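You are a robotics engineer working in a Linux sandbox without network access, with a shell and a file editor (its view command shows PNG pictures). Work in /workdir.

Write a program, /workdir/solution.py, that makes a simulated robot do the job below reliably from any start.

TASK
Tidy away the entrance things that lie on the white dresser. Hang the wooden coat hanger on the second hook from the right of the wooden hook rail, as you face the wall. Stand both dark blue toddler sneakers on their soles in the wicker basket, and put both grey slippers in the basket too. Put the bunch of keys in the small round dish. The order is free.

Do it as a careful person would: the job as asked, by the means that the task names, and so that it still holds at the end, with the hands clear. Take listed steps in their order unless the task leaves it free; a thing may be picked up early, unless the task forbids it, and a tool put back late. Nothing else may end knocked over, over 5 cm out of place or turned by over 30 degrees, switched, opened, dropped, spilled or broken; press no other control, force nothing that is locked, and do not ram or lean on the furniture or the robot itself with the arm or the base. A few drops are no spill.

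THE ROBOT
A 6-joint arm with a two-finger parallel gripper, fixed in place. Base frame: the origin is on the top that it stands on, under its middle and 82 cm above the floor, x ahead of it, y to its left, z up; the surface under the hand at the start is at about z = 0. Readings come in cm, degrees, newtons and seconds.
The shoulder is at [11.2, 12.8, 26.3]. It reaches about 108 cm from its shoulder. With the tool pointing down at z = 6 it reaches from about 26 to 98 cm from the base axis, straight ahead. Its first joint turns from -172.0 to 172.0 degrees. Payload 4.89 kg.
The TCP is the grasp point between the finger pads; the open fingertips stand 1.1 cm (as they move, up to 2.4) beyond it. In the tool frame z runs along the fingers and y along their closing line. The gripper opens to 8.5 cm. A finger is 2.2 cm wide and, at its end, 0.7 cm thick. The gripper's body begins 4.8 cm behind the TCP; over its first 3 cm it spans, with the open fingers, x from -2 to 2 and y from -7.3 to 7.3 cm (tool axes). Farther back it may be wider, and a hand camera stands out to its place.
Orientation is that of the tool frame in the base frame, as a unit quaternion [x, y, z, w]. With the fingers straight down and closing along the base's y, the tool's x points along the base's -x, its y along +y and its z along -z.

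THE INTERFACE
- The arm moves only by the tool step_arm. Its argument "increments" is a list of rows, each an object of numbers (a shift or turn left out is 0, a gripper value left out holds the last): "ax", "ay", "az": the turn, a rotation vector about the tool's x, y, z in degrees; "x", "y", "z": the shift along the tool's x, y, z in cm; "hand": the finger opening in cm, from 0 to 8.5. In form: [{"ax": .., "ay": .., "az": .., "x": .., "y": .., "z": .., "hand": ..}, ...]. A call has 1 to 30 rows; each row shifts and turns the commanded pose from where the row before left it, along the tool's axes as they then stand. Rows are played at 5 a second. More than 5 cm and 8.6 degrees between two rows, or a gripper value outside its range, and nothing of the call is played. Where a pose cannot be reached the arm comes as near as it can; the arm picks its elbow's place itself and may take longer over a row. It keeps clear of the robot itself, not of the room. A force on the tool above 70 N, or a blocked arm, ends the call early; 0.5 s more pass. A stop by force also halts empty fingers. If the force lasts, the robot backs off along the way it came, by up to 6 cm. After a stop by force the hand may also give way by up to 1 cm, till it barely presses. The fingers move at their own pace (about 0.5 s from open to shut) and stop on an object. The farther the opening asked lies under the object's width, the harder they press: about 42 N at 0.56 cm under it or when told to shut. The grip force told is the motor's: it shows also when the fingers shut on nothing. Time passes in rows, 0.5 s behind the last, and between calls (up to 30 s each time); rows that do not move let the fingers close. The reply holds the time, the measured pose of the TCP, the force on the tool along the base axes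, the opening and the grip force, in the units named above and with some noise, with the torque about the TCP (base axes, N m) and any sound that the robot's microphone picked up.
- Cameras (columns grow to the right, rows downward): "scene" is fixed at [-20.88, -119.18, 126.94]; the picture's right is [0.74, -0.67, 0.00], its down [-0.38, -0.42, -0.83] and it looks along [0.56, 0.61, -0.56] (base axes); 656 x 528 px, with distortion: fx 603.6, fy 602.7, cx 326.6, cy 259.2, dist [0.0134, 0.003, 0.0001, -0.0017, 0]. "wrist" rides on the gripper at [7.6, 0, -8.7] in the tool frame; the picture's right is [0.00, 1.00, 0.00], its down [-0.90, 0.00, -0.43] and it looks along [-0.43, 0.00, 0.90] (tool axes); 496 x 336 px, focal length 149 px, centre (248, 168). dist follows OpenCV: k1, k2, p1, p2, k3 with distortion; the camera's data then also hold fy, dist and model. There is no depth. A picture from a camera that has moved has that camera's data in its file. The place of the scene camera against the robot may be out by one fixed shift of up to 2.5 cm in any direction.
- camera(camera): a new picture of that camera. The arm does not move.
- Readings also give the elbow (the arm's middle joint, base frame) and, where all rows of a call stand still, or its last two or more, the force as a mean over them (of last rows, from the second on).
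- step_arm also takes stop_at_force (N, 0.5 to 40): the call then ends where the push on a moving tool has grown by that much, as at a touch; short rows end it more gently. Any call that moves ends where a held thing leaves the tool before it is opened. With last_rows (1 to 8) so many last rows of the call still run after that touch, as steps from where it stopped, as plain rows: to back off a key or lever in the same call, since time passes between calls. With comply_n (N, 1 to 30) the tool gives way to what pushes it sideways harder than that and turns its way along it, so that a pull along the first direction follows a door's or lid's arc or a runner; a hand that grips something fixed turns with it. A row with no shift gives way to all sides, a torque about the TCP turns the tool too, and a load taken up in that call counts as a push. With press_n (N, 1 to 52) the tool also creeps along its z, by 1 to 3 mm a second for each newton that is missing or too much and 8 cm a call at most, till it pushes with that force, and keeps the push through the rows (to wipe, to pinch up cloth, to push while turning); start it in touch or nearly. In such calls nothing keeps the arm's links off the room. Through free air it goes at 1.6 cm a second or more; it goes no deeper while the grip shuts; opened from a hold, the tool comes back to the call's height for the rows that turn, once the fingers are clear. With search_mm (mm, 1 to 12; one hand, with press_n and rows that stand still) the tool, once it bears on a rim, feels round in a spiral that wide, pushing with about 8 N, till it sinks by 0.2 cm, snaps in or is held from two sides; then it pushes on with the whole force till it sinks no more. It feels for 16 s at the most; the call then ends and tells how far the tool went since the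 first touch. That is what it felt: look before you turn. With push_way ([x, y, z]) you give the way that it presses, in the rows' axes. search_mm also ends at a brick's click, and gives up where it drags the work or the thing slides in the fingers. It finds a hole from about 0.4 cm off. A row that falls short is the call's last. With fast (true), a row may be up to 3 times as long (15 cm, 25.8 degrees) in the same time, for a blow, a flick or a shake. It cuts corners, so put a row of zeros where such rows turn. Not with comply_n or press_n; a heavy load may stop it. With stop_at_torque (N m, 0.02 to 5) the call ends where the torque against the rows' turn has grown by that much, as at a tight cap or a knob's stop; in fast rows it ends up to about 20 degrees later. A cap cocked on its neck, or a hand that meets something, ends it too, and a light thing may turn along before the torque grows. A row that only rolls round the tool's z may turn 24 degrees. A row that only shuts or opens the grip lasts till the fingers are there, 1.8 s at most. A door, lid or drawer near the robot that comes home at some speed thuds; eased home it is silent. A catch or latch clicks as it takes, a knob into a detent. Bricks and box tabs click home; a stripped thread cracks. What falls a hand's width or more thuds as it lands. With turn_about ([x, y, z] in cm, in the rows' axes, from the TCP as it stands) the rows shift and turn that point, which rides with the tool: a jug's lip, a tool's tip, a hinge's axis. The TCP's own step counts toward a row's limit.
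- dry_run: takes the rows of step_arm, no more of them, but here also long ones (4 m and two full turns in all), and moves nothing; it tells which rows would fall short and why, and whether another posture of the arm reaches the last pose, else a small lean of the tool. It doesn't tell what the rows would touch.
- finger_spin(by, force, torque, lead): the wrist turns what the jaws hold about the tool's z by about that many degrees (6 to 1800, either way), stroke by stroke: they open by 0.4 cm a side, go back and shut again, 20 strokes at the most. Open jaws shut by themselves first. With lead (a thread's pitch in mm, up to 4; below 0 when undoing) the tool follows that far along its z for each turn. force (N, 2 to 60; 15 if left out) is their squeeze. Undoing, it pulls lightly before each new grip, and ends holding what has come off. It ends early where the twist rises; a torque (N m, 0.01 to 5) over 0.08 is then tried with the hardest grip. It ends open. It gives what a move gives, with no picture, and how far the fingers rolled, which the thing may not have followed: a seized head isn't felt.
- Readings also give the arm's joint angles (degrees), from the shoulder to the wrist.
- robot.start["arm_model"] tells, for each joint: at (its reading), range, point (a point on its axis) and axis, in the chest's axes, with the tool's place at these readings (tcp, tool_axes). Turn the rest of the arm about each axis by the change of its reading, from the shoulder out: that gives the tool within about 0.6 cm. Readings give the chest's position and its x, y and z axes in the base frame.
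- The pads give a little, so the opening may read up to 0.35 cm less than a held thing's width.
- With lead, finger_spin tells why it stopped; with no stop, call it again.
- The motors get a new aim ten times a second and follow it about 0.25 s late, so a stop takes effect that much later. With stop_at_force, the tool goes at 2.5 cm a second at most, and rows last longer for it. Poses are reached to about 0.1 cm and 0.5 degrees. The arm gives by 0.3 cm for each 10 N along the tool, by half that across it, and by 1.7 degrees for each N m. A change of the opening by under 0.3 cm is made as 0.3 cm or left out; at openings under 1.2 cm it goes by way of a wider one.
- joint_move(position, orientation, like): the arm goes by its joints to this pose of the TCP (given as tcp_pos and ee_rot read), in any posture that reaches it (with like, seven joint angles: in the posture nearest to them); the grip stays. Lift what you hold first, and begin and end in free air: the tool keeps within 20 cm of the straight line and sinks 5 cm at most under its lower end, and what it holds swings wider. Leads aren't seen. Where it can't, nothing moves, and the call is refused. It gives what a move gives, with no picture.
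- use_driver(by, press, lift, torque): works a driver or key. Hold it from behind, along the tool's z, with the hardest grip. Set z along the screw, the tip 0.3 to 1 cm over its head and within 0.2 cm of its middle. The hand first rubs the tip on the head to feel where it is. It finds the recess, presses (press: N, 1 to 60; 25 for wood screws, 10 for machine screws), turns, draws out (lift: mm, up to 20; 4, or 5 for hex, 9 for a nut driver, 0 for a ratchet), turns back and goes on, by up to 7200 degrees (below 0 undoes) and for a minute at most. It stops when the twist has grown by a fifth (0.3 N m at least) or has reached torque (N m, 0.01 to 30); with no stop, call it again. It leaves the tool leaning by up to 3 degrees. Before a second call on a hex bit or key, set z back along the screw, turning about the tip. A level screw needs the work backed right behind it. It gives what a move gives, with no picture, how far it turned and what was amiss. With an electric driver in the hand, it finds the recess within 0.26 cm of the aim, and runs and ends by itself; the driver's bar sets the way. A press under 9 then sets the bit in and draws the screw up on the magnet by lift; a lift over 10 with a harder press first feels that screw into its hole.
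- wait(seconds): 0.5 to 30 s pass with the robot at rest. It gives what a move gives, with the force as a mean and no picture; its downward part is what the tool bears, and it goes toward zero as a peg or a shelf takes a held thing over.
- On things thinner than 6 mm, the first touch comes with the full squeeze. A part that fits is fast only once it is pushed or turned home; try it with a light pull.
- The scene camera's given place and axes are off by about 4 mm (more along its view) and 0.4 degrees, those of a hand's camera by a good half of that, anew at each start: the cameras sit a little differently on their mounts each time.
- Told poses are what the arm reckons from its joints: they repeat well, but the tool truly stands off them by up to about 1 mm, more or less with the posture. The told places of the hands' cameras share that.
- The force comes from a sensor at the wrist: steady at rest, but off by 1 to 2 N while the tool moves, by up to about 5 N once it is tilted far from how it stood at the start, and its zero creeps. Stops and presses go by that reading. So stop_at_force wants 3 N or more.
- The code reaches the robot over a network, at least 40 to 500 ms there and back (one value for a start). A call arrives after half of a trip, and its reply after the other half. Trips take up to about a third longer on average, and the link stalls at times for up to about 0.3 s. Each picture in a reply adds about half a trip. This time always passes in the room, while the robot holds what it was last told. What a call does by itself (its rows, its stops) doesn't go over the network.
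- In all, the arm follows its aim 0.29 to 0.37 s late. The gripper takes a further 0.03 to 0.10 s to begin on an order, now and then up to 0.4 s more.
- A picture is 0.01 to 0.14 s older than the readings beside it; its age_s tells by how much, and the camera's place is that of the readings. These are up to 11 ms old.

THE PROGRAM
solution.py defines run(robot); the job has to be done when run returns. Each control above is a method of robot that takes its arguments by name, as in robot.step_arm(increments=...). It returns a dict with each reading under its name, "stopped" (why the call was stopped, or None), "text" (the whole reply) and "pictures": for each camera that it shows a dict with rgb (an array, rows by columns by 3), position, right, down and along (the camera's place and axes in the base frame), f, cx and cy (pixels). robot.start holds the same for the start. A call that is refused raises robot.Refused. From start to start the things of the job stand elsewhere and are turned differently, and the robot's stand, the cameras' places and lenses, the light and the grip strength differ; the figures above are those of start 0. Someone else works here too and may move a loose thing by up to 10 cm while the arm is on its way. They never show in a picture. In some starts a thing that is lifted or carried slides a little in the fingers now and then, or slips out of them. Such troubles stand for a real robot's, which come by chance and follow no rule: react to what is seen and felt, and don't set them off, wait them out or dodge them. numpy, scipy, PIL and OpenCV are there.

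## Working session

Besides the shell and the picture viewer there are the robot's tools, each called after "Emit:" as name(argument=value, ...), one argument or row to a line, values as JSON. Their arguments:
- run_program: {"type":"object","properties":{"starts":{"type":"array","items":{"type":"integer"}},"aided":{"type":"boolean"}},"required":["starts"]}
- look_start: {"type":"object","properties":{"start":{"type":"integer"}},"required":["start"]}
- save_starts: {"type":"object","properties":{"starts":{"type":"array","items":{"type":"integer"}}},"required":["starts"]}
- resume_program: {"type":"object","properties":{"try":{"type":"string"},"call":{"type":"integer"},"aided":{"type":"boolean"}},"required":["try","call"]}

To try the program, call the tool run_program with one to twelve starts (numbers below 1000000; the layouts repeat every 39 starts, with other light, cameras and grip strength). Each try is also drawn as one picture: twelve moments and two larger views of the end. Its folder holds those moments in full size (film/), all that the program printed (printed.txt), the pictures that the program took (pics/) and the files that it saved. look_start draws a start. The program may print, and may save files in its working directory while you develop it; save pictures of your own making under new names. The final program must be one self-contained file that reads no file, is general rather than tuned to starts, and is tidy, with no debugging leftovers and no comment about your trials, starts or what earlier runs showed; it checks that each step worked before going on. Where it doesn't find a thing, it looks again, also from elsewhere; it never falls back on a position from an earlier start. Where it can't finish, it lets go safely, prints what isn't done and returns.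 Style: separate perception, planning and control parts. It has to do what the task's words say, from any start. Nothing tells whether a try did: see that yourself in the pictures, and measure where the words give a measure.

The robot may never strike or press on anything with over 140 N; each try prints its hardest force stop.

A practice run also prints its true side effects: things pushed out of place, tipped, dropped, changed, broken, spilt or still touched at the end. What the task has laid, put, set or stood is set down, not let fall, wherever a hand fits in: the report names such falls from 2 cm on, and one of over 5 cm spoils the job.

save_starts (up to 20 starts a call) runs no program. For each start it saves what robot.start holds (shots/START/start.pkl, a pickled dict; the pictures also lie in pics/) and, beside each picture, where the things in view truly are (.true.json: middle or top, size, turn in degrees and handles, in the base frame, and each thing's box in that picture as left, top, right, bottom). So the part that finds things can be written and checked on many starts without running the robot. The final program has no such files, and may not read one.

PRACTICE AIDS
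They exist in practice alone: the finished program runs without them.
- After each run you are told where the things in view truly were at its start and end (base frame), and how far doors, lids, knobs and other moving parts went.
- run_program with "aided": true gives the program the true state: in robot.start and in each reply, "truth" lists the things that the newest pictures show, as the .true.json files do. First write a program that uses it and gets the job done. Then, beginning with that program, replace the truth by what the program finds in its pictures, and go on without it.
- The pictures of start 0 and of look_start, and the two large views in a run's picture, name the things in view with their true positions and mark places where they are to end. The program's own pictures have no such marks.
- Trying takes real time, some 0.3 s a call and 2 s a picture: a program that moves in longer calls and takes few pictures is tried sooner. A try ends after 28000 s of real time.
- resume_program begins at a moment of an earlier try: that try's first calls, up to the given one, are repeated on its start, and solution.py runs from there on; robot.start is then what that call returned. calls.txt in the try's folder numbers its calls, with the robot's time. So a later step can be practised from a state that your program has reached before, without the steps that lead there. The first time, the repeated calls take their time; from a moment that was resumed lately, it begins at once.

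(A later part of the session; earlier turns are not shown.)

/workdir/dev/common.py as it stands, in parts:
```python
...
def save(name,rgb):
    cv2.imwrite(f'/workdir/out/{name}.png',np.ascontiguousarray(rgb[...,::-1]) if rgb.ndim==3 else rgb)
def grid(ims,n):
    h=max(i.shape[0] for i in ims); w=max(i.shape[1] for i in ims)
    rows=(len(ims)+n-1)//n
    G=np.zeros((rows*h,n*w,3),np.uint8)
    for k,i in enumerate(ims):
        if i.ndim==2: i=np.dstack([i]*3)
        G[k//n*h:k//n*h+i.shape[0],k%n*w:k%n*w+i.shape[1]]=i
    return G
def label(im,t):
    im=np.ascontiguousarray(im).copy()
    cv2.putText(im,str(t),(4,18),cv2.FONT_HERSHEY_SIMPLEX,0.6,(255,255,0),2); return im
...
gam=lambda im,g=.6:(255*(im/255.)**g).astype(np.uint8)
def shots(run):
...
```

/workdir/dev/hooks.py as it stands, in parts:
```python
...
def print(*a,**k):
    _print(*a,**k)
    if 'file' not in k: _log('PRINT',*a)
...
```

```bash
cd /workdir/dev; cat src/00_head.py src/10_geometry.py; cat src/20_things.py
```

```text
"""Tidy the entrance things on the dresser.

The hanger goes on the second hook from the right, the sneakers and slippers
into the basket, the keys into the dish.  The file has these parts: geometry,
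the shapes of the things, perception, planning, control, and the job itself.
Lengths are in cm, angles in degrees, places in the robot's base frame.
"""
import itertools
from contextlib import contextmanager, suppress
from dataclasses import dataclass, field, replace
from functools import partial

import cv2
import numpy as np
from scipy import ndimage
from scipy.spatial.distance import cdist
from scipy.spatial.transform import Rotation


# =============================================================================
# Geometry
# =============================================================================

UP = np.array([0.0, 0.0, 1.0])


def sin(angle):
    return np.sin(np.radians(angle))


def cos(angle):
    return np.cos(np.radians(angle))


def rot_x(angle):
    c, s = cos(angle), sin(angle)
    return np.array([[1, 0, 0], [0, c, -s], [0, s, c]])


def rot_y(angle):
    c, s = cos(angle), sin(angle)
    return np.array([[c, 0, s], [0, 1, 0], [-s, 0, c]])


def rot_z(angle):
    c, s = cos(angle), sin(angle)
    return np.array([[c, -s, 0], [s, c, 0], [0, 0, 1]])


def heading(angle):
    return np.array([cos(angle), sin(angle), 0.0])


def bearing(vector):
    return float(np.degrees(np.arctan2(vector[1], vector[0])))


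def wrap(angle):
    return (angle + 180.0) % 360.0 - 180.0


def unit(vector):
    vector = np.asarray(vector, float)
    return vector / (np.linalg.norm(vector, axis=-1, keepdims=True) + 1e-12)


def apart(a, b):
    """The level distance between two points."""
    return float(np.hypot(a[0] - b[0], a[1] - b[1]))


class Pose:
    """A frame: its origin p and its axes, the columns of R."""

    def __init__(self, p=(0, 0, 0), R=None):
        self.p = np.array(p, float)
        self.R = np.eye(3) if R is None else np.array(R, float)

    @staticmethod
    def flat(x, y, yaw, z=0.0):
        return Pose((x, y, z), rot_z(yaw))

    @property
    def yaw(self):
        return bearing(self.R[:, 0])

    @property
    def tilt(self):
        """How far its z leans from the vertical."""
        return float(np.degrees(np.arccos(np.clip(self.R[2, 2], -1, 1))))

    def __matmul__(self, other):
        return Pose(self.p + self.R @ other.p, self.R @ other.R)

    def inverse(self):
        return Pose(-self.R.T @ self.p, self.R.T)

    def world(self, points):
        return np.asarray(points, float) @ self.R.T + self.p

    def local(self, points):
        return (np.asarray(points, float) - self.p) @ self.R

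    def moved(self, shift):
        return Pose(self.p + shift, self.R)

    def back(self, distance):
        """The frame drawn back along its own z."""
        return self.moved(-distance * self.R[:, 2])

    def turn_to(self, other):
        """The rotation vector, in this frame's axes, that leads to the other's."""
        return Rotation.from_matrix(self.R.T @ other.R).as_rotvec(degrees=True)

    def gap(self, other):
        """Distance and angle to another frame."""
        return (float(np.linalg.norm(other.p - self.p)),
                float(np.linalg.norm(self.turn_to(other))))

    def toward(self, other, share):
        turn = Rotation.from_rotvec(share * self.turn_to(other), degrees=True)
        return Pose(self.p + share * (other.p - self.p), self.R @ turn.as_matrix())

    def line_to(self, other, count=5):
        return [self.toward(other, share) for share in np.linspace(0, 1, count)]


@dataclass
class Box:
    """A box that spans low..high in a frame."""
    frame: Pose
    low: tuple
    high: tuple

    def distance(self, points):
        local = self.frame.local(points)
        out = np.maximum(np.subtract(self.low, local), local - self.high)
        return np.linalg.norm(np.maximum(out, 0), axis=-1) + np.minimum(out.max(-1), 0)

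    def floor(self, cell):
        """A table of points over its bottom face."""
        xs, ys = (np.arange(self.low[axis], self.high[axis], cell) for axis in (0, 1))
        return self.frame.world(np.stack(np.meshgrid(xs, ys, self.low[2]), -1)[:, :, 0])


# ---- The arm and the hand ---------------------------------------------------

SHOULDER = np.array([6.0, 0.0, 26.3])     # on the first joint's axis
UPPER_ARM, FOREARM, SIDE_OFFSET, WRIST_LINK, TOOL_LENGTH = 42.5, 39.2, 13.4, 10.0, 24.2
JOINT_RANGE = np.array([[-168, 168], [-45, 108], [11, 160],
                        [-62, 270], [9, 166], [-173.5, 173.5]], float)
TOOL_DOWN = np.diag([-1.0, 1.0, -1.0])
LENS = np.array([7.6, 0.0, -8.7])         # the wrist camera in the tool frame
FULL_OPENING = 8.5
FINGER_HALF_WIDTH = 1.1
ROBOT_STAND = [Box(Pose(), (-16, -19, 0), (19, 14, 10.5)),      # base plate
               Box(Pose(), (-1.5, -7.5, 0), (13.5, 7.5, 33)),   # first joint
               Box(Pose(), (-12, -19, 0), (-4, -11, 85)),       # mast
               Box(Pose(), (-14, -21, 82), (0, -7, 98))]        # mast head


def link_frames(q):
    """Frames of upper arm, forearm, wrist and tool at the joint angles q."""
    swing = rot_z(q[0])
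    upper = Pose(SHOULDER, swing @ rot_y(q[1]))
    fore = upper @ Pose((0, 0, UPPER_ARM), rot_y(q[2]))
    wrist = fore @ Pose((0, SIDE_OFFSET, FOREARM), rot_y(-q[3]))
    tool = wrist @ Pose((WRIST_LINK, 0, 0), rot_x(90 - q[4]) @ TOOL_DOWN @ rot_z(q[5]))
    return upper, fore, wrist, tool.back(-TOOL_LENGTH)


def tool_at(q):
    return link_frames(q)[3]


def joints_for(tool, slack=0.0):
    """The joint angles for a tool pose, elbow up, or None where there are none."""
    centre = tool.back(TOOL_LENGTH).p - SHOULDER
    radius = np.hypot(centre[0], centre[1])
    if radius < SIDE_OFFSET + 2:
        return None
    q1 = wrap(bearing(centre) - np.degrees(np.arcsin(SIDE_OFFSET / radius)))
    swing = rot_z(q1)
    along = swing.T @ tool.R[:, 2]
    q5 = np.degrees(np.arccos(np.clip(along[1], -1, 1)))
    pitch = bearing((-along[2], -along[0]))
    x, _, z = swing.T @ centre - WRIST_LINK * rot_y(pitch)[:, 0]
    bend = (x * x + z * z - UPPER_ARM ** 2 - FOREARM ** 2) / (2 * UPPER_ARM * FOREARM)
    if abs(bend) > 1:
        return None
    q3 = np.degrees(np.arccos(bend))
    q2 = bearing((z, x)) - bearing((UPPER_ARM + FOREARM * bend, FOREARM * sin(q3)))
    q4 = (q2 + q3 - pitch + 76) % 360 - 76
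    roll = (swing @ rot_y(pitch) @ rot_x(90 - q5) @ TOOL_DOWN).T @ tool.R
    q = np.array([q1, q2, q3, q4, q5, bearing(roll[:, 0])])
    inside = (q >= JOINT_RANGE[:, 0] - slack) & (q <= JOINT_RANGE[:, 1] + slack)
    return q if inside.all() else None


def joints_along(poses, slack=0.0):
    """The joint angles for poses that follow each other, or None if the arm cannot follow."""
    path = []
    for pose in poses:
        q = joints_for(pose, slack)
        if q is None or (path and np.abs(q - path[-1]).max() > 60):
            return None
        path.append(q)
    return path


def spare_reach(q):
    """How much farther the arm could stretch."""
    return (UPPER_ARM + FOREARM) * (1 - cos(q[2] / 2))


def wrist_gap(q):
    """The room that is left as the wrist folds; it depends on how the hand is rolled."""
    return 0.8 * (146 + 22 * sin(q[5] - 55) ** 2 - q[4])


def fingertip(opening):
    """How far the fingertips stand beyond the TCP; they swing forward as they shut."""
    return np.sqrt(5.715 ** 2 - (opening / 2 - 0.65) ** 2) - 3.34


def tool_axes(yaw, pitch=0.0, lean=0.0):
    """Axes of a tool that points down with its camera toward yaw.

    Pitch swings the fingers toward the camera's side, which lifts the camera;
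    lean swings them to the left of it.
    """
    return rot_z(yaw) @ rot_x(lean) @ rot_y(-pitch) @ np.diag([1.0, -1.0, -1.0])



# =============================================================================
# The things: each in its own frame, with the origin under its middle
# =============================================================================

@dataclass
class Solid:
    """A convex piece of a thing.  With facing, a patch seen from that side only."""
    colour: str
    corners: np.ndarray
    facing: tuple = None
    weight: float = 1.0
    outlined: bool = True                    # whether its edge stands out


@dataclass
class Wire:
    """A thin piece of a thing."""
    colour: str
    points: np.ndarray
    radius: float
    weight: float = 1.0
    outlined = True
    facing = None


@dataclass(eq=False)
class Kind:
    """A kind of thing: its pieces for perception and its bulk for planning."""
    name: str
    pieces: list                             # later ones cover earlier ones
    balls: np.ndarray = None                 # rows of x, y, z, radius
    rests: tuple = (Pose(),)                 # the ways in which it can lie
    cell: float = 0.8                        # how finely it has to be searched for
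    period: float = 360.0                    # the turn after which it looks the same
    convincing: float = 0.45                 # the score from which on a sighting counts
    soft_width: float = 0.0                  # a grip narrower than this squashes it

    @property
    def corners(self):
        return np.vstack([piece.corners for piece in self.pieces
                          if isinstance(piece, Solid) and piece.outlined])

    def squashed(self, axis, opening):
        """Its shape between fingers that close along an axis of its own frame."""
        if opening >= self.soft_width:
            return self
        middle = self.corners.mean(0)
        squash = (1 - opening / self.soft_width) * np.outer(axis, axis)
        return replace(self, pieces=[
            replace(piece, corners=piece.corners - (piece.corners - middle) @ squash)
            for piece in self.pieces])


def ball_row(start, end, radius, count):
    return np.c_[np.linspace(start, end, count), np.full(count, radius)]


def mirrored(*points):
    """The points and their images on the other side of y = 0."""
    return np.vstack([points, np.multiply(points, (1, -1, 1))])


def block(xs, ys, zs):
    return np.array(list(itertools.product(xs, ys, zs)), float)


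def slab(*outline, thickness=1.4):
    return np.array([[x, y, z] for z in (0, thickness) for x, y in outline], float)


def arc(centre, radius, start=0, end=360, count=25):
    return np.array([np.add(centre, radius * heading(a)) for a in np.linspace(start, end, count)])


def rounded(half_x, half_y, radius, z):
    """The outline of a level rectangle with round corners."""
    return np.vstack([arc((x * (half_x - radius), y * (half_y - radius), z), radius, a, a + 90, 5)
                      for x, y, a in ((1, 1, 0), (-1, 1, 90), (-1, -1, 180), (1, -1, 270))])


def shoe_rests(half_width, height):
    """A shoe on its sole, on either side, and upside down."""
    on_side = [Pose(half_width * UP, rot_x(96 * way) @ rot_z(5 * way)) @ Pose(-height / 2 * UP)
               for way in (1, -1)]
    return Pose(), *on_side, Pose((0, 0, height - 1), rot_x(180) @ rot_y(-15))


SNEAKER = Kind("sneaker", [
    Solid("navy", mirrored((-7.2, 0.5, 0.4), (-6.3, 1.9, 0), (-4.8, 2.1, 0), (-0.5, 2.1, 0),
                           (-7.2, 0.7, 2.9), (-6.0, 1.7, 2.8), (-4.0, 2.0, 3.0), (-0.7, 2.1, 3.4),
                           (-6.6, 0.5, 5.9), (-5.6, 1.3, 5.4), (-2.5, 1.8, 5.4), (-2.3, 0.9, 7.1),
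                           (-0.1, 1.3, 5.2))),
    Solid("navy", mirrored((-1.2, 2.0, 0), (1.5, 2.7, 0), (3.2, 3.2, 0), (5.3, 2.9, 0.2),
                           (6.5, 2.0, 0.2), (7.3, 0.8, 0.4), (7.2, 0.8, 2.1), (6.5, 1.5, 2.5),
                           (4.5, 2.3, 2.5), (2.8, 2.8, 2.2), (4.6, 0.9, 3.3), (2.0, 1.2, 3.8),
                           (-0.8, 2.0, 3.5), (-1.2, 1.1, 5.7))),
    Solid("any", mirrored((-6.6, 0.5, 5.9), (-5.6, 1.3, 5.4), (-2.6, 1.5, 5.4), (-2.3, 0.9, 7.1),
                          (-0.8, 0.9, 5.7)), facing=(0, 0, 1), weight=0)],
    np.vstack([ball_row((-5.2, 0, 2.2), (-1.5, 0, 2.2), 2.2, 3),
               ball_row((-5.0, 0, 4.1), (-1.5, 0, 5.0), 2.0, 3),
               ball_row((3.2, -1.3, 1.9), (3.2, 1.3, 1.9), 1.9, 2),
               [[1.0, 0, 2.7, 2.7], [5.6, 0, 1.8, 1.8]]]),
    shoe_rests(2.6, 7.2))

SLIPPER = Kind("slipper", [
    Solid("grey", mirrored((-7.5, 0.7, 0.4), (-6.7, 1.6, 0), (-5.3, 2.1, 0), (-1.1, 1.9, 0),
                           (-7.0, 0.6, 3.4), (-6.5, 1.6, 3.2), (-4.5, 2.1, 3.0), (-1.5, 1.9, 3.5),
                           (-0.3, 0.7, 4.3))),
    Solid("grey", mirrored((-1.0, 1.8, 0), (1.7, 2.6, 0), (3.8, 2.8, 0), (5.8, 2.4, 0.3),
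                           (7.1, 1.6, 0.4), (7.7, 0.5, 0.4), (7.4, 0.6, 1.7), (6.4, 1.7, 2.1),
                           (3.9, 2.5, 2.1), (3.6, 0.8, 2.9), (-0.9, 1.8, 3.6), (-0.3, 0.8, 4.4))),
    Solid("dark", mirrored((-6.6, 0.6, 3.3), (-6.2, 1.2, 3.2), (-4.4, 1.6, 2.9), (-2.0, 1.45, 3.1),
                           (-1.0, 0.9, 4.1), (-0.1, 0.3, 4.4)), facing=(0, 0, 1), weight=2),
    Solid("dark", mirrored((-7.4, 0.6, 0), (-6.7, 1.6, 0), (1.7, 2.5, 0), (3.8, 2.7, 0),
                           (5.8, 2.3, 0), (7.5, 0.6, 0.2)), facing=(0, 0, -1))],
    np.vstack([ball_row((-5.6, 0, 2.0), (0.5, 0, 2.3), 2.05, 4),
               [[3.2, 1.2, 1.6, 1.6], [3.2, -1.2, 1.6, 1.6], [6.0, 0, 1.5, 1.5]]]),
    shoe_rests(2.3, 4.4), soft_width=4.3)

KEY_RING, KEY_RING_RADIUS = np.array([-2.2, 0.0, 0.0]), 1.3
KEY_LENGTH, KEY_FAN, KEYS_HEIGHT = 5.7, (-30, 0, 30), 0.7


def key_bunch(heads):
    """Three keys that fan out from a ring: (colour, angle) of each head, the lowest first."""
    blades = [Wire("metal" if angle else "brass",
                   KEY_RING + np.outer((3.0, KEY_LENGTH), heading(angle)) + 0.35 * UP, 0.38)
              for angle in KEY_FAN]
    heads = [Solid(colour, Pose(KEY_RING, rot_z(angle)).world(
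        rounded(1.15, 1.12, 0.4, 0.25 + 0.2 * level) + (1.75, 0, 0)), weight=float(colour != "any"))
        for level, (colour, angle) in enumerate(heads)]
    ring = Wire("metal", arc(KEY_RING + 0.3 * UP, KEY_RING_RADIUS, 80, 280, 9), 0.1, weight=0.4)
    around = Solid("white", arc((0, 0, 0), 6), weight=0.8, outlined=False)
    balls = np.array([[-2.4, 0, 0.4, 1.1], [-0.7, 1.1, 0.4, 1.2], [-0.7, -1.1, 0.4, 1.2],
                      [2.2, 2.5, 0.4, 0.7], [2.2, -2.5, 0.4, 0.7], [2.9, 0, 0.4, 0.7]])
    return Kind("keys", [around, ring, *blades, *heads], balls, cell=0.4, convincing=0.38)


KEYS = key_bunch([("blue", -30), ("any", 0), ("dark", 30)])
KEYS_OVERTURNED = key_bunch([("dark", -30), ("any", 0), ("blue", 30)])

DISH_RADIUS, DISH_HEIGHT = 5.5, 2.4
DISH_FLOOR_RADIUS, DISH_FLOOR = 3.0, 0.8
DISH = Kind("dish", [
    Solid("smooth", arc((0, 0, DISH_HEIGHT), DISH_RADIUS - 0.5), weight=0.4, outlined=False),
    Wire("line", arc((0, 0, DISH_HEIGHT), DISH_RADIUS, count=37), 0.4)],
    np.vstack([np.c_[arc((0, 0, 1.9), DISH_RADIUS - 0.5, count=31), np.full(31, 0.6)],
               [0, 0, -3, 4]]), cell=0.5, period=1.0)

HANGER_LOOP, HANGER_LOOP_RADIUS = np.array([0.0, 8.7, 0.7]), 2.7      # its wire hook
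HANGER_SLOPE, HANGER_THICKNESS = 31.5, 1.4
HANGER_OVERTURNED = Pose((0, 0, HANGER_THICKNESS), rot_y(180))
HANGER_ARM = slab((2.6, 2.6), (4.6, 1.5), (17.9, -7.3), (16.6, -9.7), (2.6, -1.85))
HANGER_BAR = np.array([[-16.1, -11.05, 0.7], [16.1, -11.05, 0.7]])
HANGER = Kind("hanger", [
    Wire("line", np.vstack([[0, 3.2, 0.7], [0, 5.0, 0.7],
                             arc(HANGER_LOOP, HANGER_LOOP_RADIUS, -55, 195, 12)]), 0.25),
    Wire("wood", HANGER_BAR, 0.48, weight=0.6),
    Solid("wood", HANGER_ARM), Solid("wood", HANGER_ARM * (-1, 1, 1)),
    Solid("wood", slab((0, 3.1), (3, 2.4), (3, -1.85), (-3, -1.85), (-3, 2.4)))],
    np.vstack([ball_row((-16.8, -8.3, 0.7), (-2, 0.8, 0.7), 1.5, 7),
               ball_row((16.8, -8.3, 0.7), (2, 0.8, 0.7), 1.5, 7),
               ball_row((-15.5, -11.1, 0.7), (15.5, -11.1, 0.7), 0.7, 11),
               np.c_[arc(HANGER_LOOP, HANGER_LOOP_RADIUS, -45, 180, 6), np.full(6, 0.4)]]),
    (Pose(), HANGER_OVERTURNED), convincing=0.35)
HANGER_CLOSE_UP = replace(HANGER, pieces=[replace(HANGER.pieces[0], radius=0.3, weight=3.0),
                                          *HANGER.pieces[1:]])        # its wire counts for more


def hanger_arm(out):
    """The middle of the hanger's arm, so far out to one side."""
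    drop = (np.abs(out) - 5) * np.tan(np.radians(HANGER_SLOPE))
    return np.stack(np.broadcast_arrays(out, np.minimum(-0.98 - drop, 0.6), 0.7), -1)


BASKET_FLOOR, BASKET_HEIGHT, BASKET_FLARE = 0.8, 13.0, 5.0
BASKET_INSIDE = np.array([15.1, 9.6])        # half the size of its floor
BASKET_OUTSIDE = np.array([18.0, 12.0])      # half the size over its rim
BASKET = Kind("basket", [Solid("wicker", np.vstack([
    rounded(*BASKET_OUTSIDE - 1.8, 2.5, 0), rounded(*BASKET_OUTSIDE, 3.5, BASKET_HEIGHT - 0.6)]))],
    ball_row((-7, 0, 6), (7, 0, 6), 11, 3), cell=1.5, period=180.0, convincing=0.55)

CLUTTER_HEIGHT = 8.0                         # nothing else on the dresser is higher

# The rail's frame lies on the wall, under the rail's middle at the height of the
# dresser's top: x runs to the right and y into the wall.
HOOK_PLACES = 13.93 * np.arange(-2, 3)
HOOK_PRONG = np.array([[0, -8.45, 69.85], [0, -5.7, 66.7], [0, -4.7, 66.05], [0, -3.95, 65.85],
                       [0, -2.1, 66.2]])
HOOK_BELOW = np.array([[0, -6.05, 63.7], [0, -6.0, 62.5], [0, -5.2, 61.5], [0, -4.2, 61.3],
                       [0, -3.4, 61.65], [0, -2.1, 62.7]])
RAIL = Kind("rail", [
    Solid("wood", block((-34.3, 34.3), (-2.2, -0.5), (60.3, 69.75))),
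    *[Solid("black", block((x - 0.8, x + 0.8), (-2.2,), (62.15, 66.7))) for x in HOOK_PLACES],
    *[Wire("black", wire + (x, 0, 0), 0.38) for x in HOOK_PLACES
      for wire in (HOOK_PRONG, HOOK_BELOW)]],
    ball_row((-30, -3, 65), (30, -3, 65), 5, 9), convincing=0.38)
RAIL_FROM_BASKET = Pose((-6.9, 19.9, 0))     # where to begin looking for it
HANGING = 0.0, -4.2, 63.7, 0.0               # the hanger at rest, as hanger_at takes it


def hanger_at(hook, overturned, x, y, z, swing, skew=0.0):
    """The hanger with its loop's middle at x, y, z of a hook, and its foot swung from the wall."""
    axes = rot_z(skew) @ rot_x(90 - swing) @ rot_y(180 * overturned)
    return hook @ Pose(np.array([-x if overturned else x, y, z]) - axes @ HANGER_LOOP, axes)
```

View /workdir/runs/041_start227/film.png

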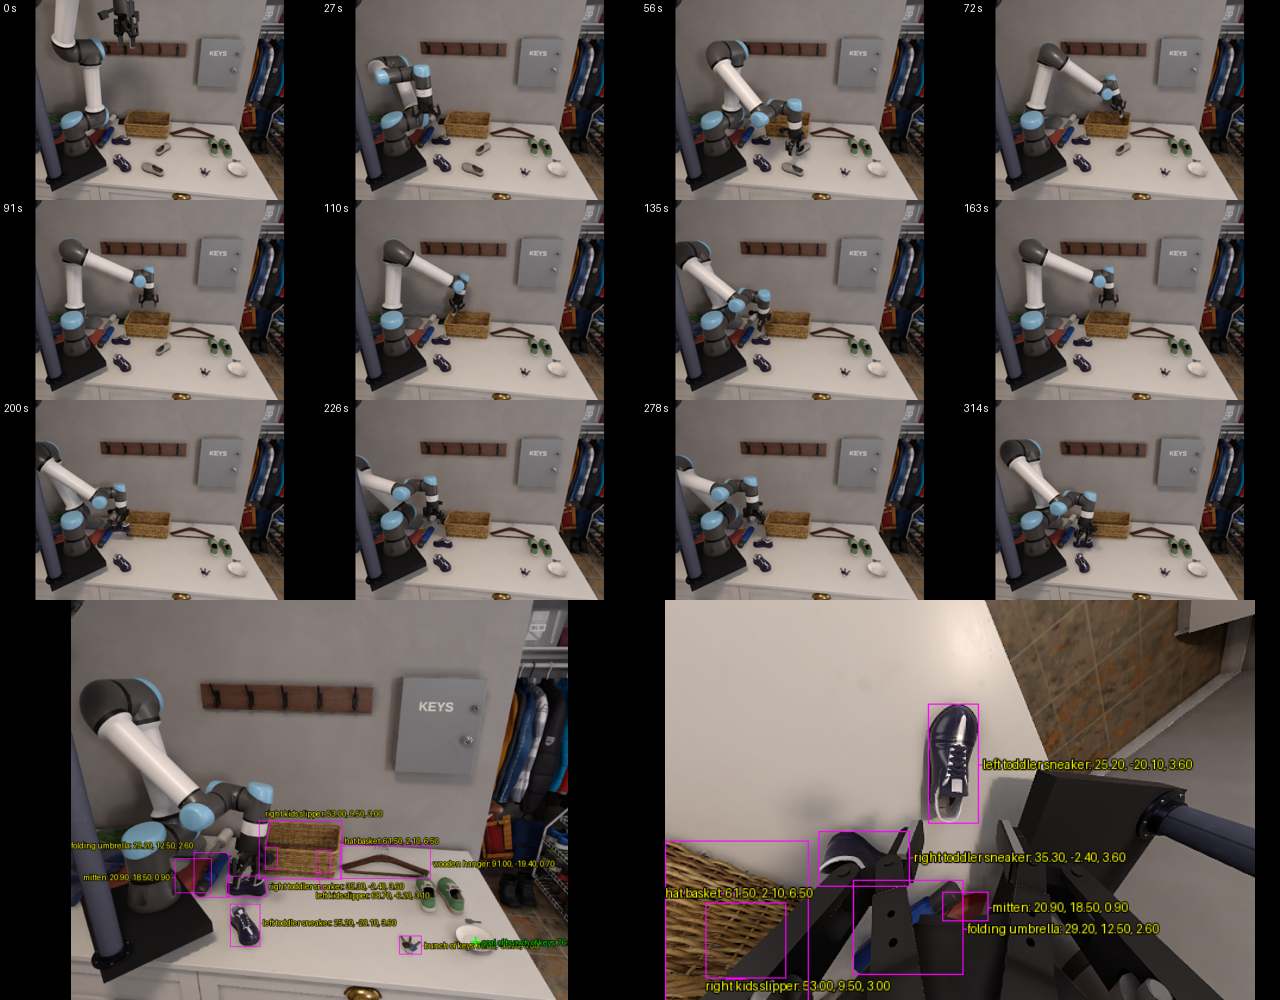

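```bash
cd /workdir/dev; cat common.py | head -80; cat hooks.py | head -120; cat ../runs/041_start227/off.txt | sed -n 40,60p
```

```text
import pickle, json, numpy as np, cv2
def load(s):
    d=pickle.load(open(f'/workdir/shots/{s}/start.pkl','rb'))
    t=json.load(open(f'/workdir/shots/{s}/pics/000_scene.true.json'))['things']
    return d,{x['name']:x for x in t}
def save(name,rgb):
    cv2.imwrite(f'/workdir/out/{name}.png',np.ascontiguousarray(rgb[...,::-1]) if rgb.ndim==3 else rgb)
def grid(ims,n):
    h=max(i.shape[0] for i in ims); w=max(i.shape[1] for i in ims)
    rows=(len(ims)+n-1)//n
    G=np.zeros((rows*h,n*w,3),np.uint8)
    for k,i in enumerate(ims):
        if i.ndim==2: i=np.dstack([i]*3)
        G[k//n*h:k//n*h+i.shape[0],k%n*w:k%n*w+i.shape[1]]=i
    return G
def label(im,t):
    im=np.ascontiguousarray(im).copy()
    cv2.putText(im,str(t),(4,18),cv2.FONT_HERSHEY_SIMPLEX,0.6,(255,255,0),2); return im
def proj(c,P):
    P=np.asarray(P,float)-c['position']; z=P@c['along']; x=P@c['right']/z; y=P@c['down']/z
    if 'dist' in c:
        k1,k2,p1,p2,k3=c['dist']; r=x*x+y*y; g=1+k1*r+k2*r*r+k3*r**3
        x,y=x*g+2*p1*x*y+p2*(r+2*x*x),y*g+p1*(r+2*y*y)+2*p2*x*y
    return np.stack([c['cx']+c['f']*x,c['cy']+c.get('fy',c['f'])*y],-1),z
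def ray(c,u,v):
    d=np.array(c['along'])+np.array(c['right'])*(u-c['cx'])/c['f']+np.array(c['down'])*(v-c['cy'])/c['f']; return d/np.linalg.norm(d)
def tri(obs):
    A=np.zeros((3,3)); b=np.zeros(3)
    for c,u,v in obs:
        d=ray(c,u,v); M=np.eye(3)-np.outer(d,d); A+=M; b+=M@c['position']
    p=np.linalg.solve(A,b); return p,[round(float(np.linalg.norm(np.cross(p-c['position'],ray(c,u,v)))),2) for c,u,v in obs]
def ortho(c,o,a,b,ar,br,res,ticks=None):
    A,B=np.meshgrid(np.arange(ar[0],ar[1],res),np.arange(br[1],br[0],-res))
    uv,z=proj(c,o+A[...,None]*a+B[...,None]*b); uv[z<=0]=-99
    im=cv2.remap(c['rgb'],(uv[...,0]-.5).astype(np.float32),(uv[...,1]-.5).astype(np.float32),cv2.INTER_CUBIC)
    if ticks:
        ov=im.copy()
        for t in np.arange(np.ceil(ar[0]/ticks)*ticks,ar[1],ticks):
            x=int(round((t-ar[0])/res)); cv2.line(ov,(x,0),(x,im.shape[0]),(0,255,255),1); cv2.putText(im,'%g'%t,(x+2,12),0,.4,(255,255,0),1)
        for t in np.arange(np.ceil(br[0]/ticks)*ticks,br[1],ticks):
            y=int(round((br[1]-t)/res)); cv2.line(ov,(0,y),(im.shape[1],y),(0,255,255),1); cv2.putText(im,'%g'%t,(2,y-2),0,.4,(255,255,0),1)
        im=cv2.addWeighted(im,.8,ov,.2,0)
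    return im
import glob
def pics(run,cam='wrist'):
    out=[]
    for f in sorted(glob.glob(f'/workdir/runs/{run}/pics/*_{cam}.json')):
        c={k:(np.array(v) if isinstance(v,list) else v) for k,v in json.load(open(f)).items()}
        c['rgb']=cv2.imread(f[:-5]+'.png')[...,::-1].copy(); c['file']=f; out.append(c)
    return out
gam=lambda im,g=.6:(255*(im/255.)**g).astype(np.uint8)
def shots(run):
    S=pickle.load(open(f'/workdir/runs/{run}/shots.pkl','rb'))
    for c in S:
        if c['rgb'].ndim!=3: c['rgb']=cv2.imdecode(c['rgb'],1)
        c['T']={x['name']:x for x in c['truth'] or []}
    import sol
    cam=lambda c: sol.Pose(c['position'],np.c_[c['right'],c['down'],c['along']])
    W=[c for c in S if c['cam']=='wrist']; rel=cam(W[0]).inverse()@tool(W[0])
    for c in W:
        if c['tcp'] is None:
            t=cam(c)@rel; c['tcp']=t.p; c['quat']=sol.Rotation.from_matrix(t.R).as_quat(); g=c['tag']
            c['width']=(7.2 if ('kids' in g or 'todd' in g) and g.split()[1] in('hover','low','down') else 4.2 if g.split()[1] in('shut','lift','over','set','done') else 8.5)
    return S
RUNS=['007_start0','007_start1','007_start3','008_start2','008_start7','008_start17','008_start19','008_start26','008_start34']
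def tp(T,n):
    import sol
    x=T[n]; p=x.get('centre',x.get('top'))
    if n=='fourth hook rail hook': return sol.Pose.flat(p[0],p[1],x['yaw'])@sol.Pose((-13.93,5.5,0))
    return sol.Pose.flat(p[0],p[1],x['yaw'],x['foot_top_z'][0] if 'foot_top_z' in x else 0)
def tool(c):
    import sol
    return sol.Pose(c['tcp'],sol.Rotation.from_quat(c['quat']).as_matrix())
def view(c):
    import sol
    if 'V' not in c:
        t=tool(c); q=sol.joints_for(t,10)
        c['V']=sol.View(c,sol.robot_balls(q,t,c['width']))
    return c['V']
def overlay(c,items,k=4,pad=14,box=None,g=.8):
import time as _time
_NAMES={'sneaker':['left toddler sneaker','right toddler sneaker'],'slipper':['left kids slipper','right kids slipper'],'keys':['bunch of keys'],'dish':['key dish'],'hanger':['wooden hanger'],'basket':['basket'],'rail':['fourth hook rail hook']}
def _err(s):
    if s is None: return 'None'
    out='%s %.2f seen %.1f at %s yaw %.0f tilt %.0f'%(s.kind.name,s.score,s.seen,s.pose.p.round(1),s.pose.yaw,s.pose.tilt)
    T=[_TRUTH[n] for n in _NAMES[s.kind.name] if n in _TRUTH]
    if T:
        mid={'sneaker':(0,0,3.6),'slipper':(0,0,2.2),'keys':(0,0,.35),'hanger':(0,0,.7),'rail':(13.93,-5.5,66.8)}.get(s.kind.name,(0,0,.8)); m=s.pose.world(mid)
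        x=min(T,key=lambda x:np.linalg.norm(np.array(x.get('centre',x.get('top')))-m)); e=m-x.get('centre',x.get('top'))
        out+=' | err %s %.0f ttilt %s'%(e.round(1),wrap(s.pose.yaw-x['yaw']) if s.kind.name!='dish' else 0,x.get('tilt'))
    return out
def _hook(name,fmt):
    f=globals()[name]
    def g(*a,**k):
        t=_time.process_time(); r=f(*a,**k); w=_where(); m=fmt(r,w,*a)
        if m: _log(name,m,'(%.1fs)'%(_time.process_time()-t),w)
        return r
    globals()[name]=g
def _tool(p):
    q=joints_for(p); return '%s q %s'%(p.p.round(1),None if q is None else q.round().astype(int))
_hook('refine',lambda r,w,*a: None if w.startswith(('search<','best<see_held','fit<','best<measure','best<find_rail')) else _err(r))
for _n in ('see_held_hanger','see_held_shoe'): _hook(_n,lambda r,w,*a:_err(r))
_hook('measure_wall',lambda r,w,*a:_err(Sighting(RAIL,r,1,1)))
_hook('search',lambda r,w,*a: '; '.join([_err(s) for s in r[:1]]+['%.2f@%.0f,%.0f'%(s.score,*s.pose.p[:2]) for s in r[1:4]]))
_hook('find_rail',lambda r,w,*a:_err(r))
_hook('find_clutter',lambda r,w,*a:(np.save('clutter%d.npy'%_N[0],r),len(r))[1])
for _n in ('plan_shoe_grasp','plan_shoe_drop','plan_hanger_grasp','plan_hanger_rescue','plan_hanger_aside','plan_keys_pinch','plan_keys_slide','plan_keys_drop'):
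    _hook(_n,lambda r,w,*a: None if 'room' in w else 'None' if r is None else _tool(r.tool)+' tilt %.0f open %s slide %s'%(180-r.tool.tilt,getattr(r,'opening',''),getattr(r,'slide','')))
_hook('plan_route',lambda r,w,*a:'None %s %s'%(a[0].round(),a[1].round()) if r is None else None)
_print=print
def print(*a,**k):
    _print(*a,**k)
    if 'file' not in k: _log('PRINT',*a)
_hook('plan_keys_freeing',lambda r,w,*a:'shift %s room %.1f'%(r.round(1),room_to_rise(a[0].balls,a[3])))
_OFF=open('off.txt','w'); _playx=Arm._play
def _playy(s,poses,opening=None,touch=None):
    r=_playx(s,poses,opening,touch)
    if not s.stopped: _print(_N[0],'%.2f %.2f %.1f'%(*s.pose.gap(poses[-1]),np.linalg.norm(s.force)),_where(),file=_OFF,flush=True)
    return r
Arm._play=_playy
71 0.08 0.50 1.4 along<travel<look<look_into_basket
73 0.06 0.59 1.1 along<travel<look<find
75 0.09 0.48 1.4 along<travel<reach_for<pick
77 0.12 0.49 0.5 straight<move<reach_for<pick
79 0.16 0.37 1.3 straight<move<pick<stow_shoe
82 0.05 0.17 2.1 straight<move<withdraw<recover
83 0.10 0.27 2.0 straight<move<withdraw<recover
85 0.10 0.19 0.6 along<travel<look<look_into_basket
87 0.09 0.42 0.9 along<travel<look<find
89 0.07 0.23 0.9 along<travel<reach_for<pick
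91 0.07 0.43 0.8 straight<move<reach_for<pick
93 0.09 0.42 1.6 straight<move<pick<stow_shoe
96 0.03 0.34 1.2 straight<move<withdraw<recover
97 0.08 0.19 2.0 straight<move<withdraw<recover
99 0.04 0.26 1.1 along<travel<look<look_into_basket
101 0.03 0.29 0.8 along<travel<look<find
103 0.07 0.27 1.6 along<travel<reach_for<pick
104 0.03 0.20 1.7 along<travel<reach_for<pick
106 0.08 0.29 1.3 straight<move<reach_for<pick
108 0.04 0.14 1.8 straight<move<pick<stow_shoe
110 0.21 0.46 9.3 fingers<pick<stow_shoe<work_on
```

```bash
cd /workdir/dev; cat > t1.py <<'E'
from common import *
import sol
S=shots('041_start227')
W=[c for c in S if c['cam']=='wrist']
print([ (c.get('n'),c.get('tag')) for c in W])
print(W[0].keys())
E
python3 t1.py; cat shim.py
```

```text
[(None, 'start'), (None, '2 find_basket<tidy'), (None, '4 find_basket<tidy'), (None, '6 look<find_wall<tidy'), (None, '8 look<measure_hook<find_wall<tidy'), (None, '10 look<survey<tidy'), (None, '12 look<survey<tidy'), (None, '14 look<survey<tidy'), (None, '16 look<survey<tidy'), (None, '18 look<survey<tidy'), (None, '20 look<survey<tidy'), (None, '22 reach_for<pick<stow_shoe<work_on'), (None, '24 reach_for<pick<stow_shoe<work_on'), (None, '26 pick<stow_shoe<work_on<tidy'), (None, '29 pick<stow_shoe<work_on<tidy'), (None, '31 stow_shoe<work_on<tidy'), (None, '37 shake_off<set_down<stow_shoe<work_on'), (None, '40 look<look_into_basket<check_shoe<inspect'), (None, '42 reach_for<pick<stow_shoe<work_on'), (None, '44 reach_for<pick<stow_shoe<work_on'), (None, '46 pick<stow_shoe<work_on<tidy'), (None, '49 pick<stow_shoe<work_on<tidy'), (None, '51 stow_shoe<work_on<tidy'), (None, '57 shake_off<set_down<stow_shoe<work_on'), (None, '60 look<look_into_basket<check_shoe<inspect'), (None, '62 reach_for<pick<stow_shoe<work_on'), (None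, '64 reach_for<pick<stow_shoe<work_on'), (None, '66 pick<stow_shoe<work_on<tidy'), (None, '72 look<look_into_basket<check_shoe<inspect'), (None, '74 look<find<check_shoe<inspect'), (None, '76 reach_for<pick<stow_shoe<work_on'), (None, '78 reach_for<pick<stow_shoe<work_on'), (None, '80 pick<stow_shoe<work_on<tidy'), (None, '86 look<look_into_basket<check_shoe<inspect'), (None, '88 look<find<check_shoe<inspect'), (None, '90 reach_for<pick<stow_shoe<work_on'), (None, '92 reach_for<pick<stow_shoe<work_on'), (None, '94 pick<stow_shoe<work_on<tidy'), (None, '100 look<look_into_basket<check_shoe<inspect'), (None, '102 look<find<check_shoe<inspect'), (None, '105 reach_for<pick<stow_shoe<work_on'), (None, '107 reach_for<pick<stow_shoe<work_on'), (None, '109 pick<stow_shoe<work_on<tidy')]
dict_keys(['position', 'right', 'down', 'along', 'f', 'cx', 'cy', 'age_s', 'rgb', 'cam', 'tag', 'truth', 'tcp', 'quat', 'width', 'call', 'T'])


# ---------------- practice only ----------------
import pickle as _pickle, sys as _sys
_SHOTS=[]; _TRUTH={}; _TAG=['']; _LOG=open('log.txt','w'); _N=[0]
def _log(*a): print('[%d]'%_N[0],*a,file=_LOG); _LOG.flush()
def _where(k=2):
    fr=_sys._getframe(k); names=[]
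    while fr is not None and len(names)<9:
        if fr.f_code.co_name[0] not in '_<' and fr.f_code.co_name not in('picture','view','run'): names.append(fr.f_code.co_name)
        fr=fr.f_back
    return '<'.join(names[:4])
class _Spy:
    def __init__(s,r): s.r=r; s.start=r.start; s.Refused=r.Refused; s.last=r.start; s._keep(r.start,'start')
    def _keep(s,r,tag):
        if 'tcp_pos' in r: s.last=r
        for x in r.get('truth') or []: _TRUTH[x['name']]=x
        for cam,c in (r.get('pictures') or {}).items():
            l=s.last; c=dict(c); c['rgb']=cv2.imencode('.png',c['rgb'])[1]
            c.update(cam=cam,tag=tag,truth=r.get('truth'),tcp=l['tcp_pos'],quat=l['ee_rot'],width=l['gripper_width'],call=_N[0]); _SHOTS.append(c)
    def __getattr__(s,name):
        f=getattr(s.r,name)
        def g(**k):
            _N[0]+=1; r=f(**k); w=_where()
            s._keep(r,'%d %s'%(_N[0],_TAG[0] or w))
            if r.get('stopped'): _log('STOP',r['stopped'][:90],w,np.round(r['tcp_pos'],1),np.round(r['contact_force'],1),np.round(r['joint angles']).astype(int))
            for l in r['text'].split('\n'):
                if name!='dry_run' and ('sound' in l or 'heard' in l or 'short' in l): _log(l[:150],w)
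            return r
        return g
_run=run
def run(robot):
    try: _run(_Spy(robot))
    finally: _pickle.dump(_SHOTS,open('shots.pkl','wb'))
```

```bash
cd /workdir; grep -h "fingers<pick" runs/04*/off.txt | awk '{print $4}' | sort -n | tr '\n' ' '; echo; grep -l "fingers<pick" runs/*/log.txt | head; grep -h "STOP.*fingers<" runs/*/log.txt | cut -c1-250
```

```text
0.2 0.4 0.6 0.6 0.7 0.8 1.1 1.2 1.7 1.9 2.0 2.0 2.1 2.3 2.4 2.6 2.7 2.7 2.9 3.0 3.0 3.0 3.1 3.2 3.2 3.2 3.2 3.3 3.5 3.6 3.6 3.7 3.8 3.9 4.1 4.1 4.1 4.1 4.2 4.3 4.5 4.7 4.8 5.1 5.2 5.3 5.4 5.5 5.5 5.6 5.7 5.7 5.8 5.8 5.8 6.0 6.3 6.4 6.5 6.5 6.6 6.8 7.0 7.2 7.6 7.8 8.0 8.4 9.1 9.3 10.3 12.4 
runs/041_start227/log.txt
[31] STOP stopped in row 2: the held thing left the tool; the commanded pose is now the measured one fingers<grip_gently<pick<stow_shoe [ 55.  -54.6   3. ] [0.5 0.5 0.7] [-59  50   0  81 132  90  14]
[32] STOP stopped in row 2: the held thing left the tool; the commanded pose is now the measured one fingers<grip_gently<pick<stow_shoe [73.9  1.8  3. ] [0.5 0.  1.4] [-10  45   0  92 138  90 -79]
[33] STOP stopped in row 2: the held thing left the tool; the commanded pose is now the measured one fingers<grip_gently<pick<stow_shoe [73.8  1.8  3. ] [-1.2 -0.1  1.3] [-10  45   0  93 138  90 -79]
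[34] STOP stopped in row 2: the held thing left the tool; the commanded pose is now the measured one fingers<grip_gently<pick<stow_shoe [73.8  1.8  3.1] [0.2 0.2 0. ] [-10  45   0  93 138  90 -79]
[35] STOP stopped in row 2: the held thing left the tool; the commanded pose is now the measured one fingers<grip_gently<pick<stow_shoe [73.9  1.8  3.1] [-0.6  0.2  1.5] [-10  45   0  92 138  90 -79]
[59] STOP stopped in row 2: the held thing left the tool; the commanded pose is now the measured one fingers<grip_gently<pick<stow_shoe [70.6 18.7  3. ] [-0.5  0.3  1.8] [  5  45   0  94 138  90 -37]
[60] STOP stopped in row 2: the held thing left the tool; the commanded pose is now the measured one fingers<grip_gently<pick<stow_shoe [70.6 18.7  3. ] [0.2 0.  0.6] [  5  45   0  94 138  90 -37]
[67] STOP stopped in row 1: the force on the tool passed its limit at 70 N (the readings are from af fingers<pick<stow_shoe<work_on [36.  -0.   4.4] [ 0.2 -1.7  3.6] [-43  13   0 157 160  73   4]
[81] STOP stopped in row 1: the force on the tool changed by as much as was asked; the commanded pos fingers<pick<stow_shoe<work_on [36.3 -2.5  4.1] [-0.6 -1.  -0.1] [-31  16   0 156 172  90  16]
[95] STOP stopped in row 2: the force on the tool changed by as much as was asked; the commanded pos fingers<pick<stow_shoe<work_on [36.3 -3.4  4.1] [-1.5 -0.2  2.8] [-32  16   0 156 172  90  19]
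```

```bash
cd /workdir/dev; cat > t1.py <<'E'
from common import *
import sol
S=shots('041_start227')
W={c['call']:c for c in S if c['cam']=='wrist'}
save('a',grid([label(gam(W[k]['rgb']),k) for k in (64,66,80,94,107,109)],2))
E
python3 t1.py
```

```text
(no output)
```

View /workdir/out/a.png

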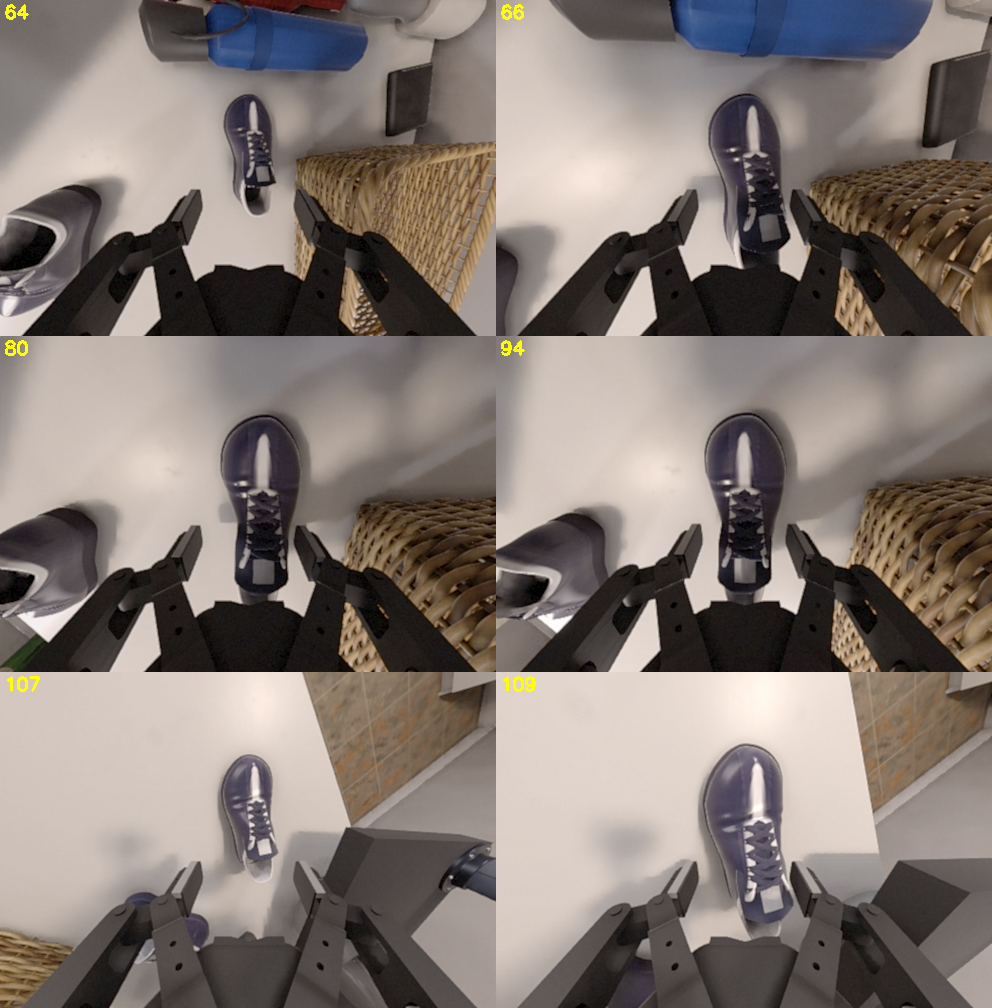

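```bash
cd /workdir; cat > solution.py <<'E'
import numpy as np
def run(robot):
    s=robot.start
    print(s.get('tcp_pos'),s.get('gripper_width'))
    for o in (7.2,6.6,6.0,5.5,5.0,4.6,4.2,3.8,3.4,0):
        r=robot.step_arm(increments=[{'hand':o}]*2)
        print(o,r['tcp_pos'],r['gripper_width'],r['gripper_force'],r['contact_force'],r['torque'],r['stopped'])
    robot.camera(camera='wrist')
E
```

```text
(no output)
```

Emit:
resume_program(
  try="041_start227",
  call=66,
  aided=true,
)

```text
start 227: the program ran to its end; ended at 158 s after 11 calls; force stops 0; side effects: toddler navy right is still touched; picture: runs/042_start227/film.png
truly, at the start (base frame, cm): wooden hanger middle [91.0, -19.4, 0.7], turned -45.0 degrees; fourth hook rail hook top [76.6, 7.4, 66.8], turned -45.0 degrees; right toddler sneaker middle [35.9, 1.7, 3.6], turned 130.0 degrees; basket top [61.5, 2.1, 0.8], turned -45.0 degrees; left toddler sneaker middle [25.1, -20.2, 3.6], turned -77.0 degrees; left kids slipper middle [37.4, -35.3, 2.3], turned 111.0 degrees; right kids slipper middle [55.1, -24.7, 2.2], turned 12.0 degrees; bunch of keys middle [60.8, -56.0, 0.3], turned 30.0 degrees; key dish top [76.5, -67.6, 0.8], turned 21.0 degrees
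truly, at the end (base frame, cm): wooden hanger middle [91.0, -19.4, 0.7], turned -45.0 degrees; fourth hook rail hook top [76.6, 7.4, 66.8], turned -45.0 degrees; right toddler sneaker middle [35.2, 1.1, 3.9], turned 128.0 degrees; left toddler sneaker middle [25.1, -20.2, 3.6], turned -77.0 degrees; left kids slipper middle [68.7, -6.2, 3.1], turned 42.0 degrees; right kids slipper middle [53.0, 9.5, 3.0], turned 51.0 degrees; bunch of keys middle [60.8, -56.0, 0.3], turned 30.0 degrees; key dish top [76.5, -67.6, 0.8], turned 21.0 degrees; folding umbrella middle [29.2, 12.5, 2.6], turned 45.0 degrees; mitten middle [20.9, 18.5, 0.9], its own corners (two of the hem, then the upper outer ends) [[18.5, 8.3, 1.0], [10.9, 22.6, 1.0], [27.9, 29.6, 0.9], [33.3, 24.3, 1.0]], the middle of its top edge [28.6, 28.9, 1.5], 100% lying open; hat basket middle [61.5, 2.1, 6.5], turned -45.0 degrees; wallet middle [53.4, 28.0, 0.9], turned -35.0 degrees; lint roller middle [40.9, 32.4, 2.6], turned 45.0 degrees; woolly hat middle [28.6, 44.2, 0.9], its own corners (two of the hem, then the upper outer ends) [[38.6, 45.8, 1.0], [30.1, 54.3, 1.0], [14.3, 44.9, 0.8], [29.3, 29.9, 1.0]], the middle of its top edge [21.8, 37.4, 0.5], 100% lying open
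truly, parts that move: key cabinet door turns from 0 (shut) to 105 (open) degrees: 0 at the start, 0 to 0 on the way, 0 at the end; top right hall dresser drawer slides from 0 (shut) to 633 (open) mm: 0 at the start, 0 to 0 on the way, 0 at the end
[35.96, 0.1, 4.06] 7.85
7.2 [35.96, 0.1, 4.06] 7.24 0.0 [0.1, -1.1, 0.5] [0.12, 0.02, -0.01] None
6.6 [35.96, 0.1, 4.05] 6.63 0.0 [0.4, -1.0, 0.3] [0.12, 0.06, 0.01] None
6.0 [35.98, 0.1, 4.08] 6.08 1.1 [1.3, -0.6, 1.2] [0.13, 0.05, 0.03] None
5.5 [35.98, 0.1, 4.09] 5.6 0.3 [1.1, -0.7, 0.5] [0.15, 0.05, 0.03] None
5.0 [35.99, 0.11, 4.09] 5.0 0.4 [1.0, -1.3, 0.2] [0.2, 0.06, 0.03] None
4.6 [36.01, 0.02, 4.16] 4.6 0.9 [1.0, -0.7, 1.4] [0.03, 0.18, 0.07] stopped in row 2: the held thing left the tool; the commanded pose is now the measured one
4.2 [35.99, 0.02, 4.21] 4.48 7.4 [0.1, -0.3, 3.4] [0.08, 0.21, -0.06] None
3.8 [35.97, -0.04, 4.27] 4.45 21.4 [-3.2, -0.9, 15.3] [-0.23, 0.2, 0.05] None
3.4 [36.01, -0.02, 4.24] 4.35 21.8 [-0.3, 0.5, 24.3] [-0.35, 0.3, 0.41] None
0 [35.99, -0.01, 4.19] 4.35 20.9 [3.9, -0.7, 11.0] [-0.02, -0.16, 0.29] None
```

```bash
cd /workdir; cat > solution.py <<'E'
import numpy as np
def run(robot):
    def go(o,z=0,**k):
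        r=robot.step_arm(increments=[{'hand':o,'z':z/2}]*2,**k)
        print(o,z,k,r['tcp_pos'],r['gripper_width'],r['gripper_force'],r['contact_force'],r['stopped'])
    go(5.0); go(0,-0.3,stop_at_force=20); go(0); go(0)
    for i in range(2):
        go(7.8,0.3); go(7.8)
        go(0,stop_at_force=20); go(0,-0.3); go(0)
    for i in range(3):
        go(7.8,0.3); go(7.8)
        go(5.0); go(0,stop_at_force=20); go(0,-0.3); go(0)
E
```

```text
(no output)
```

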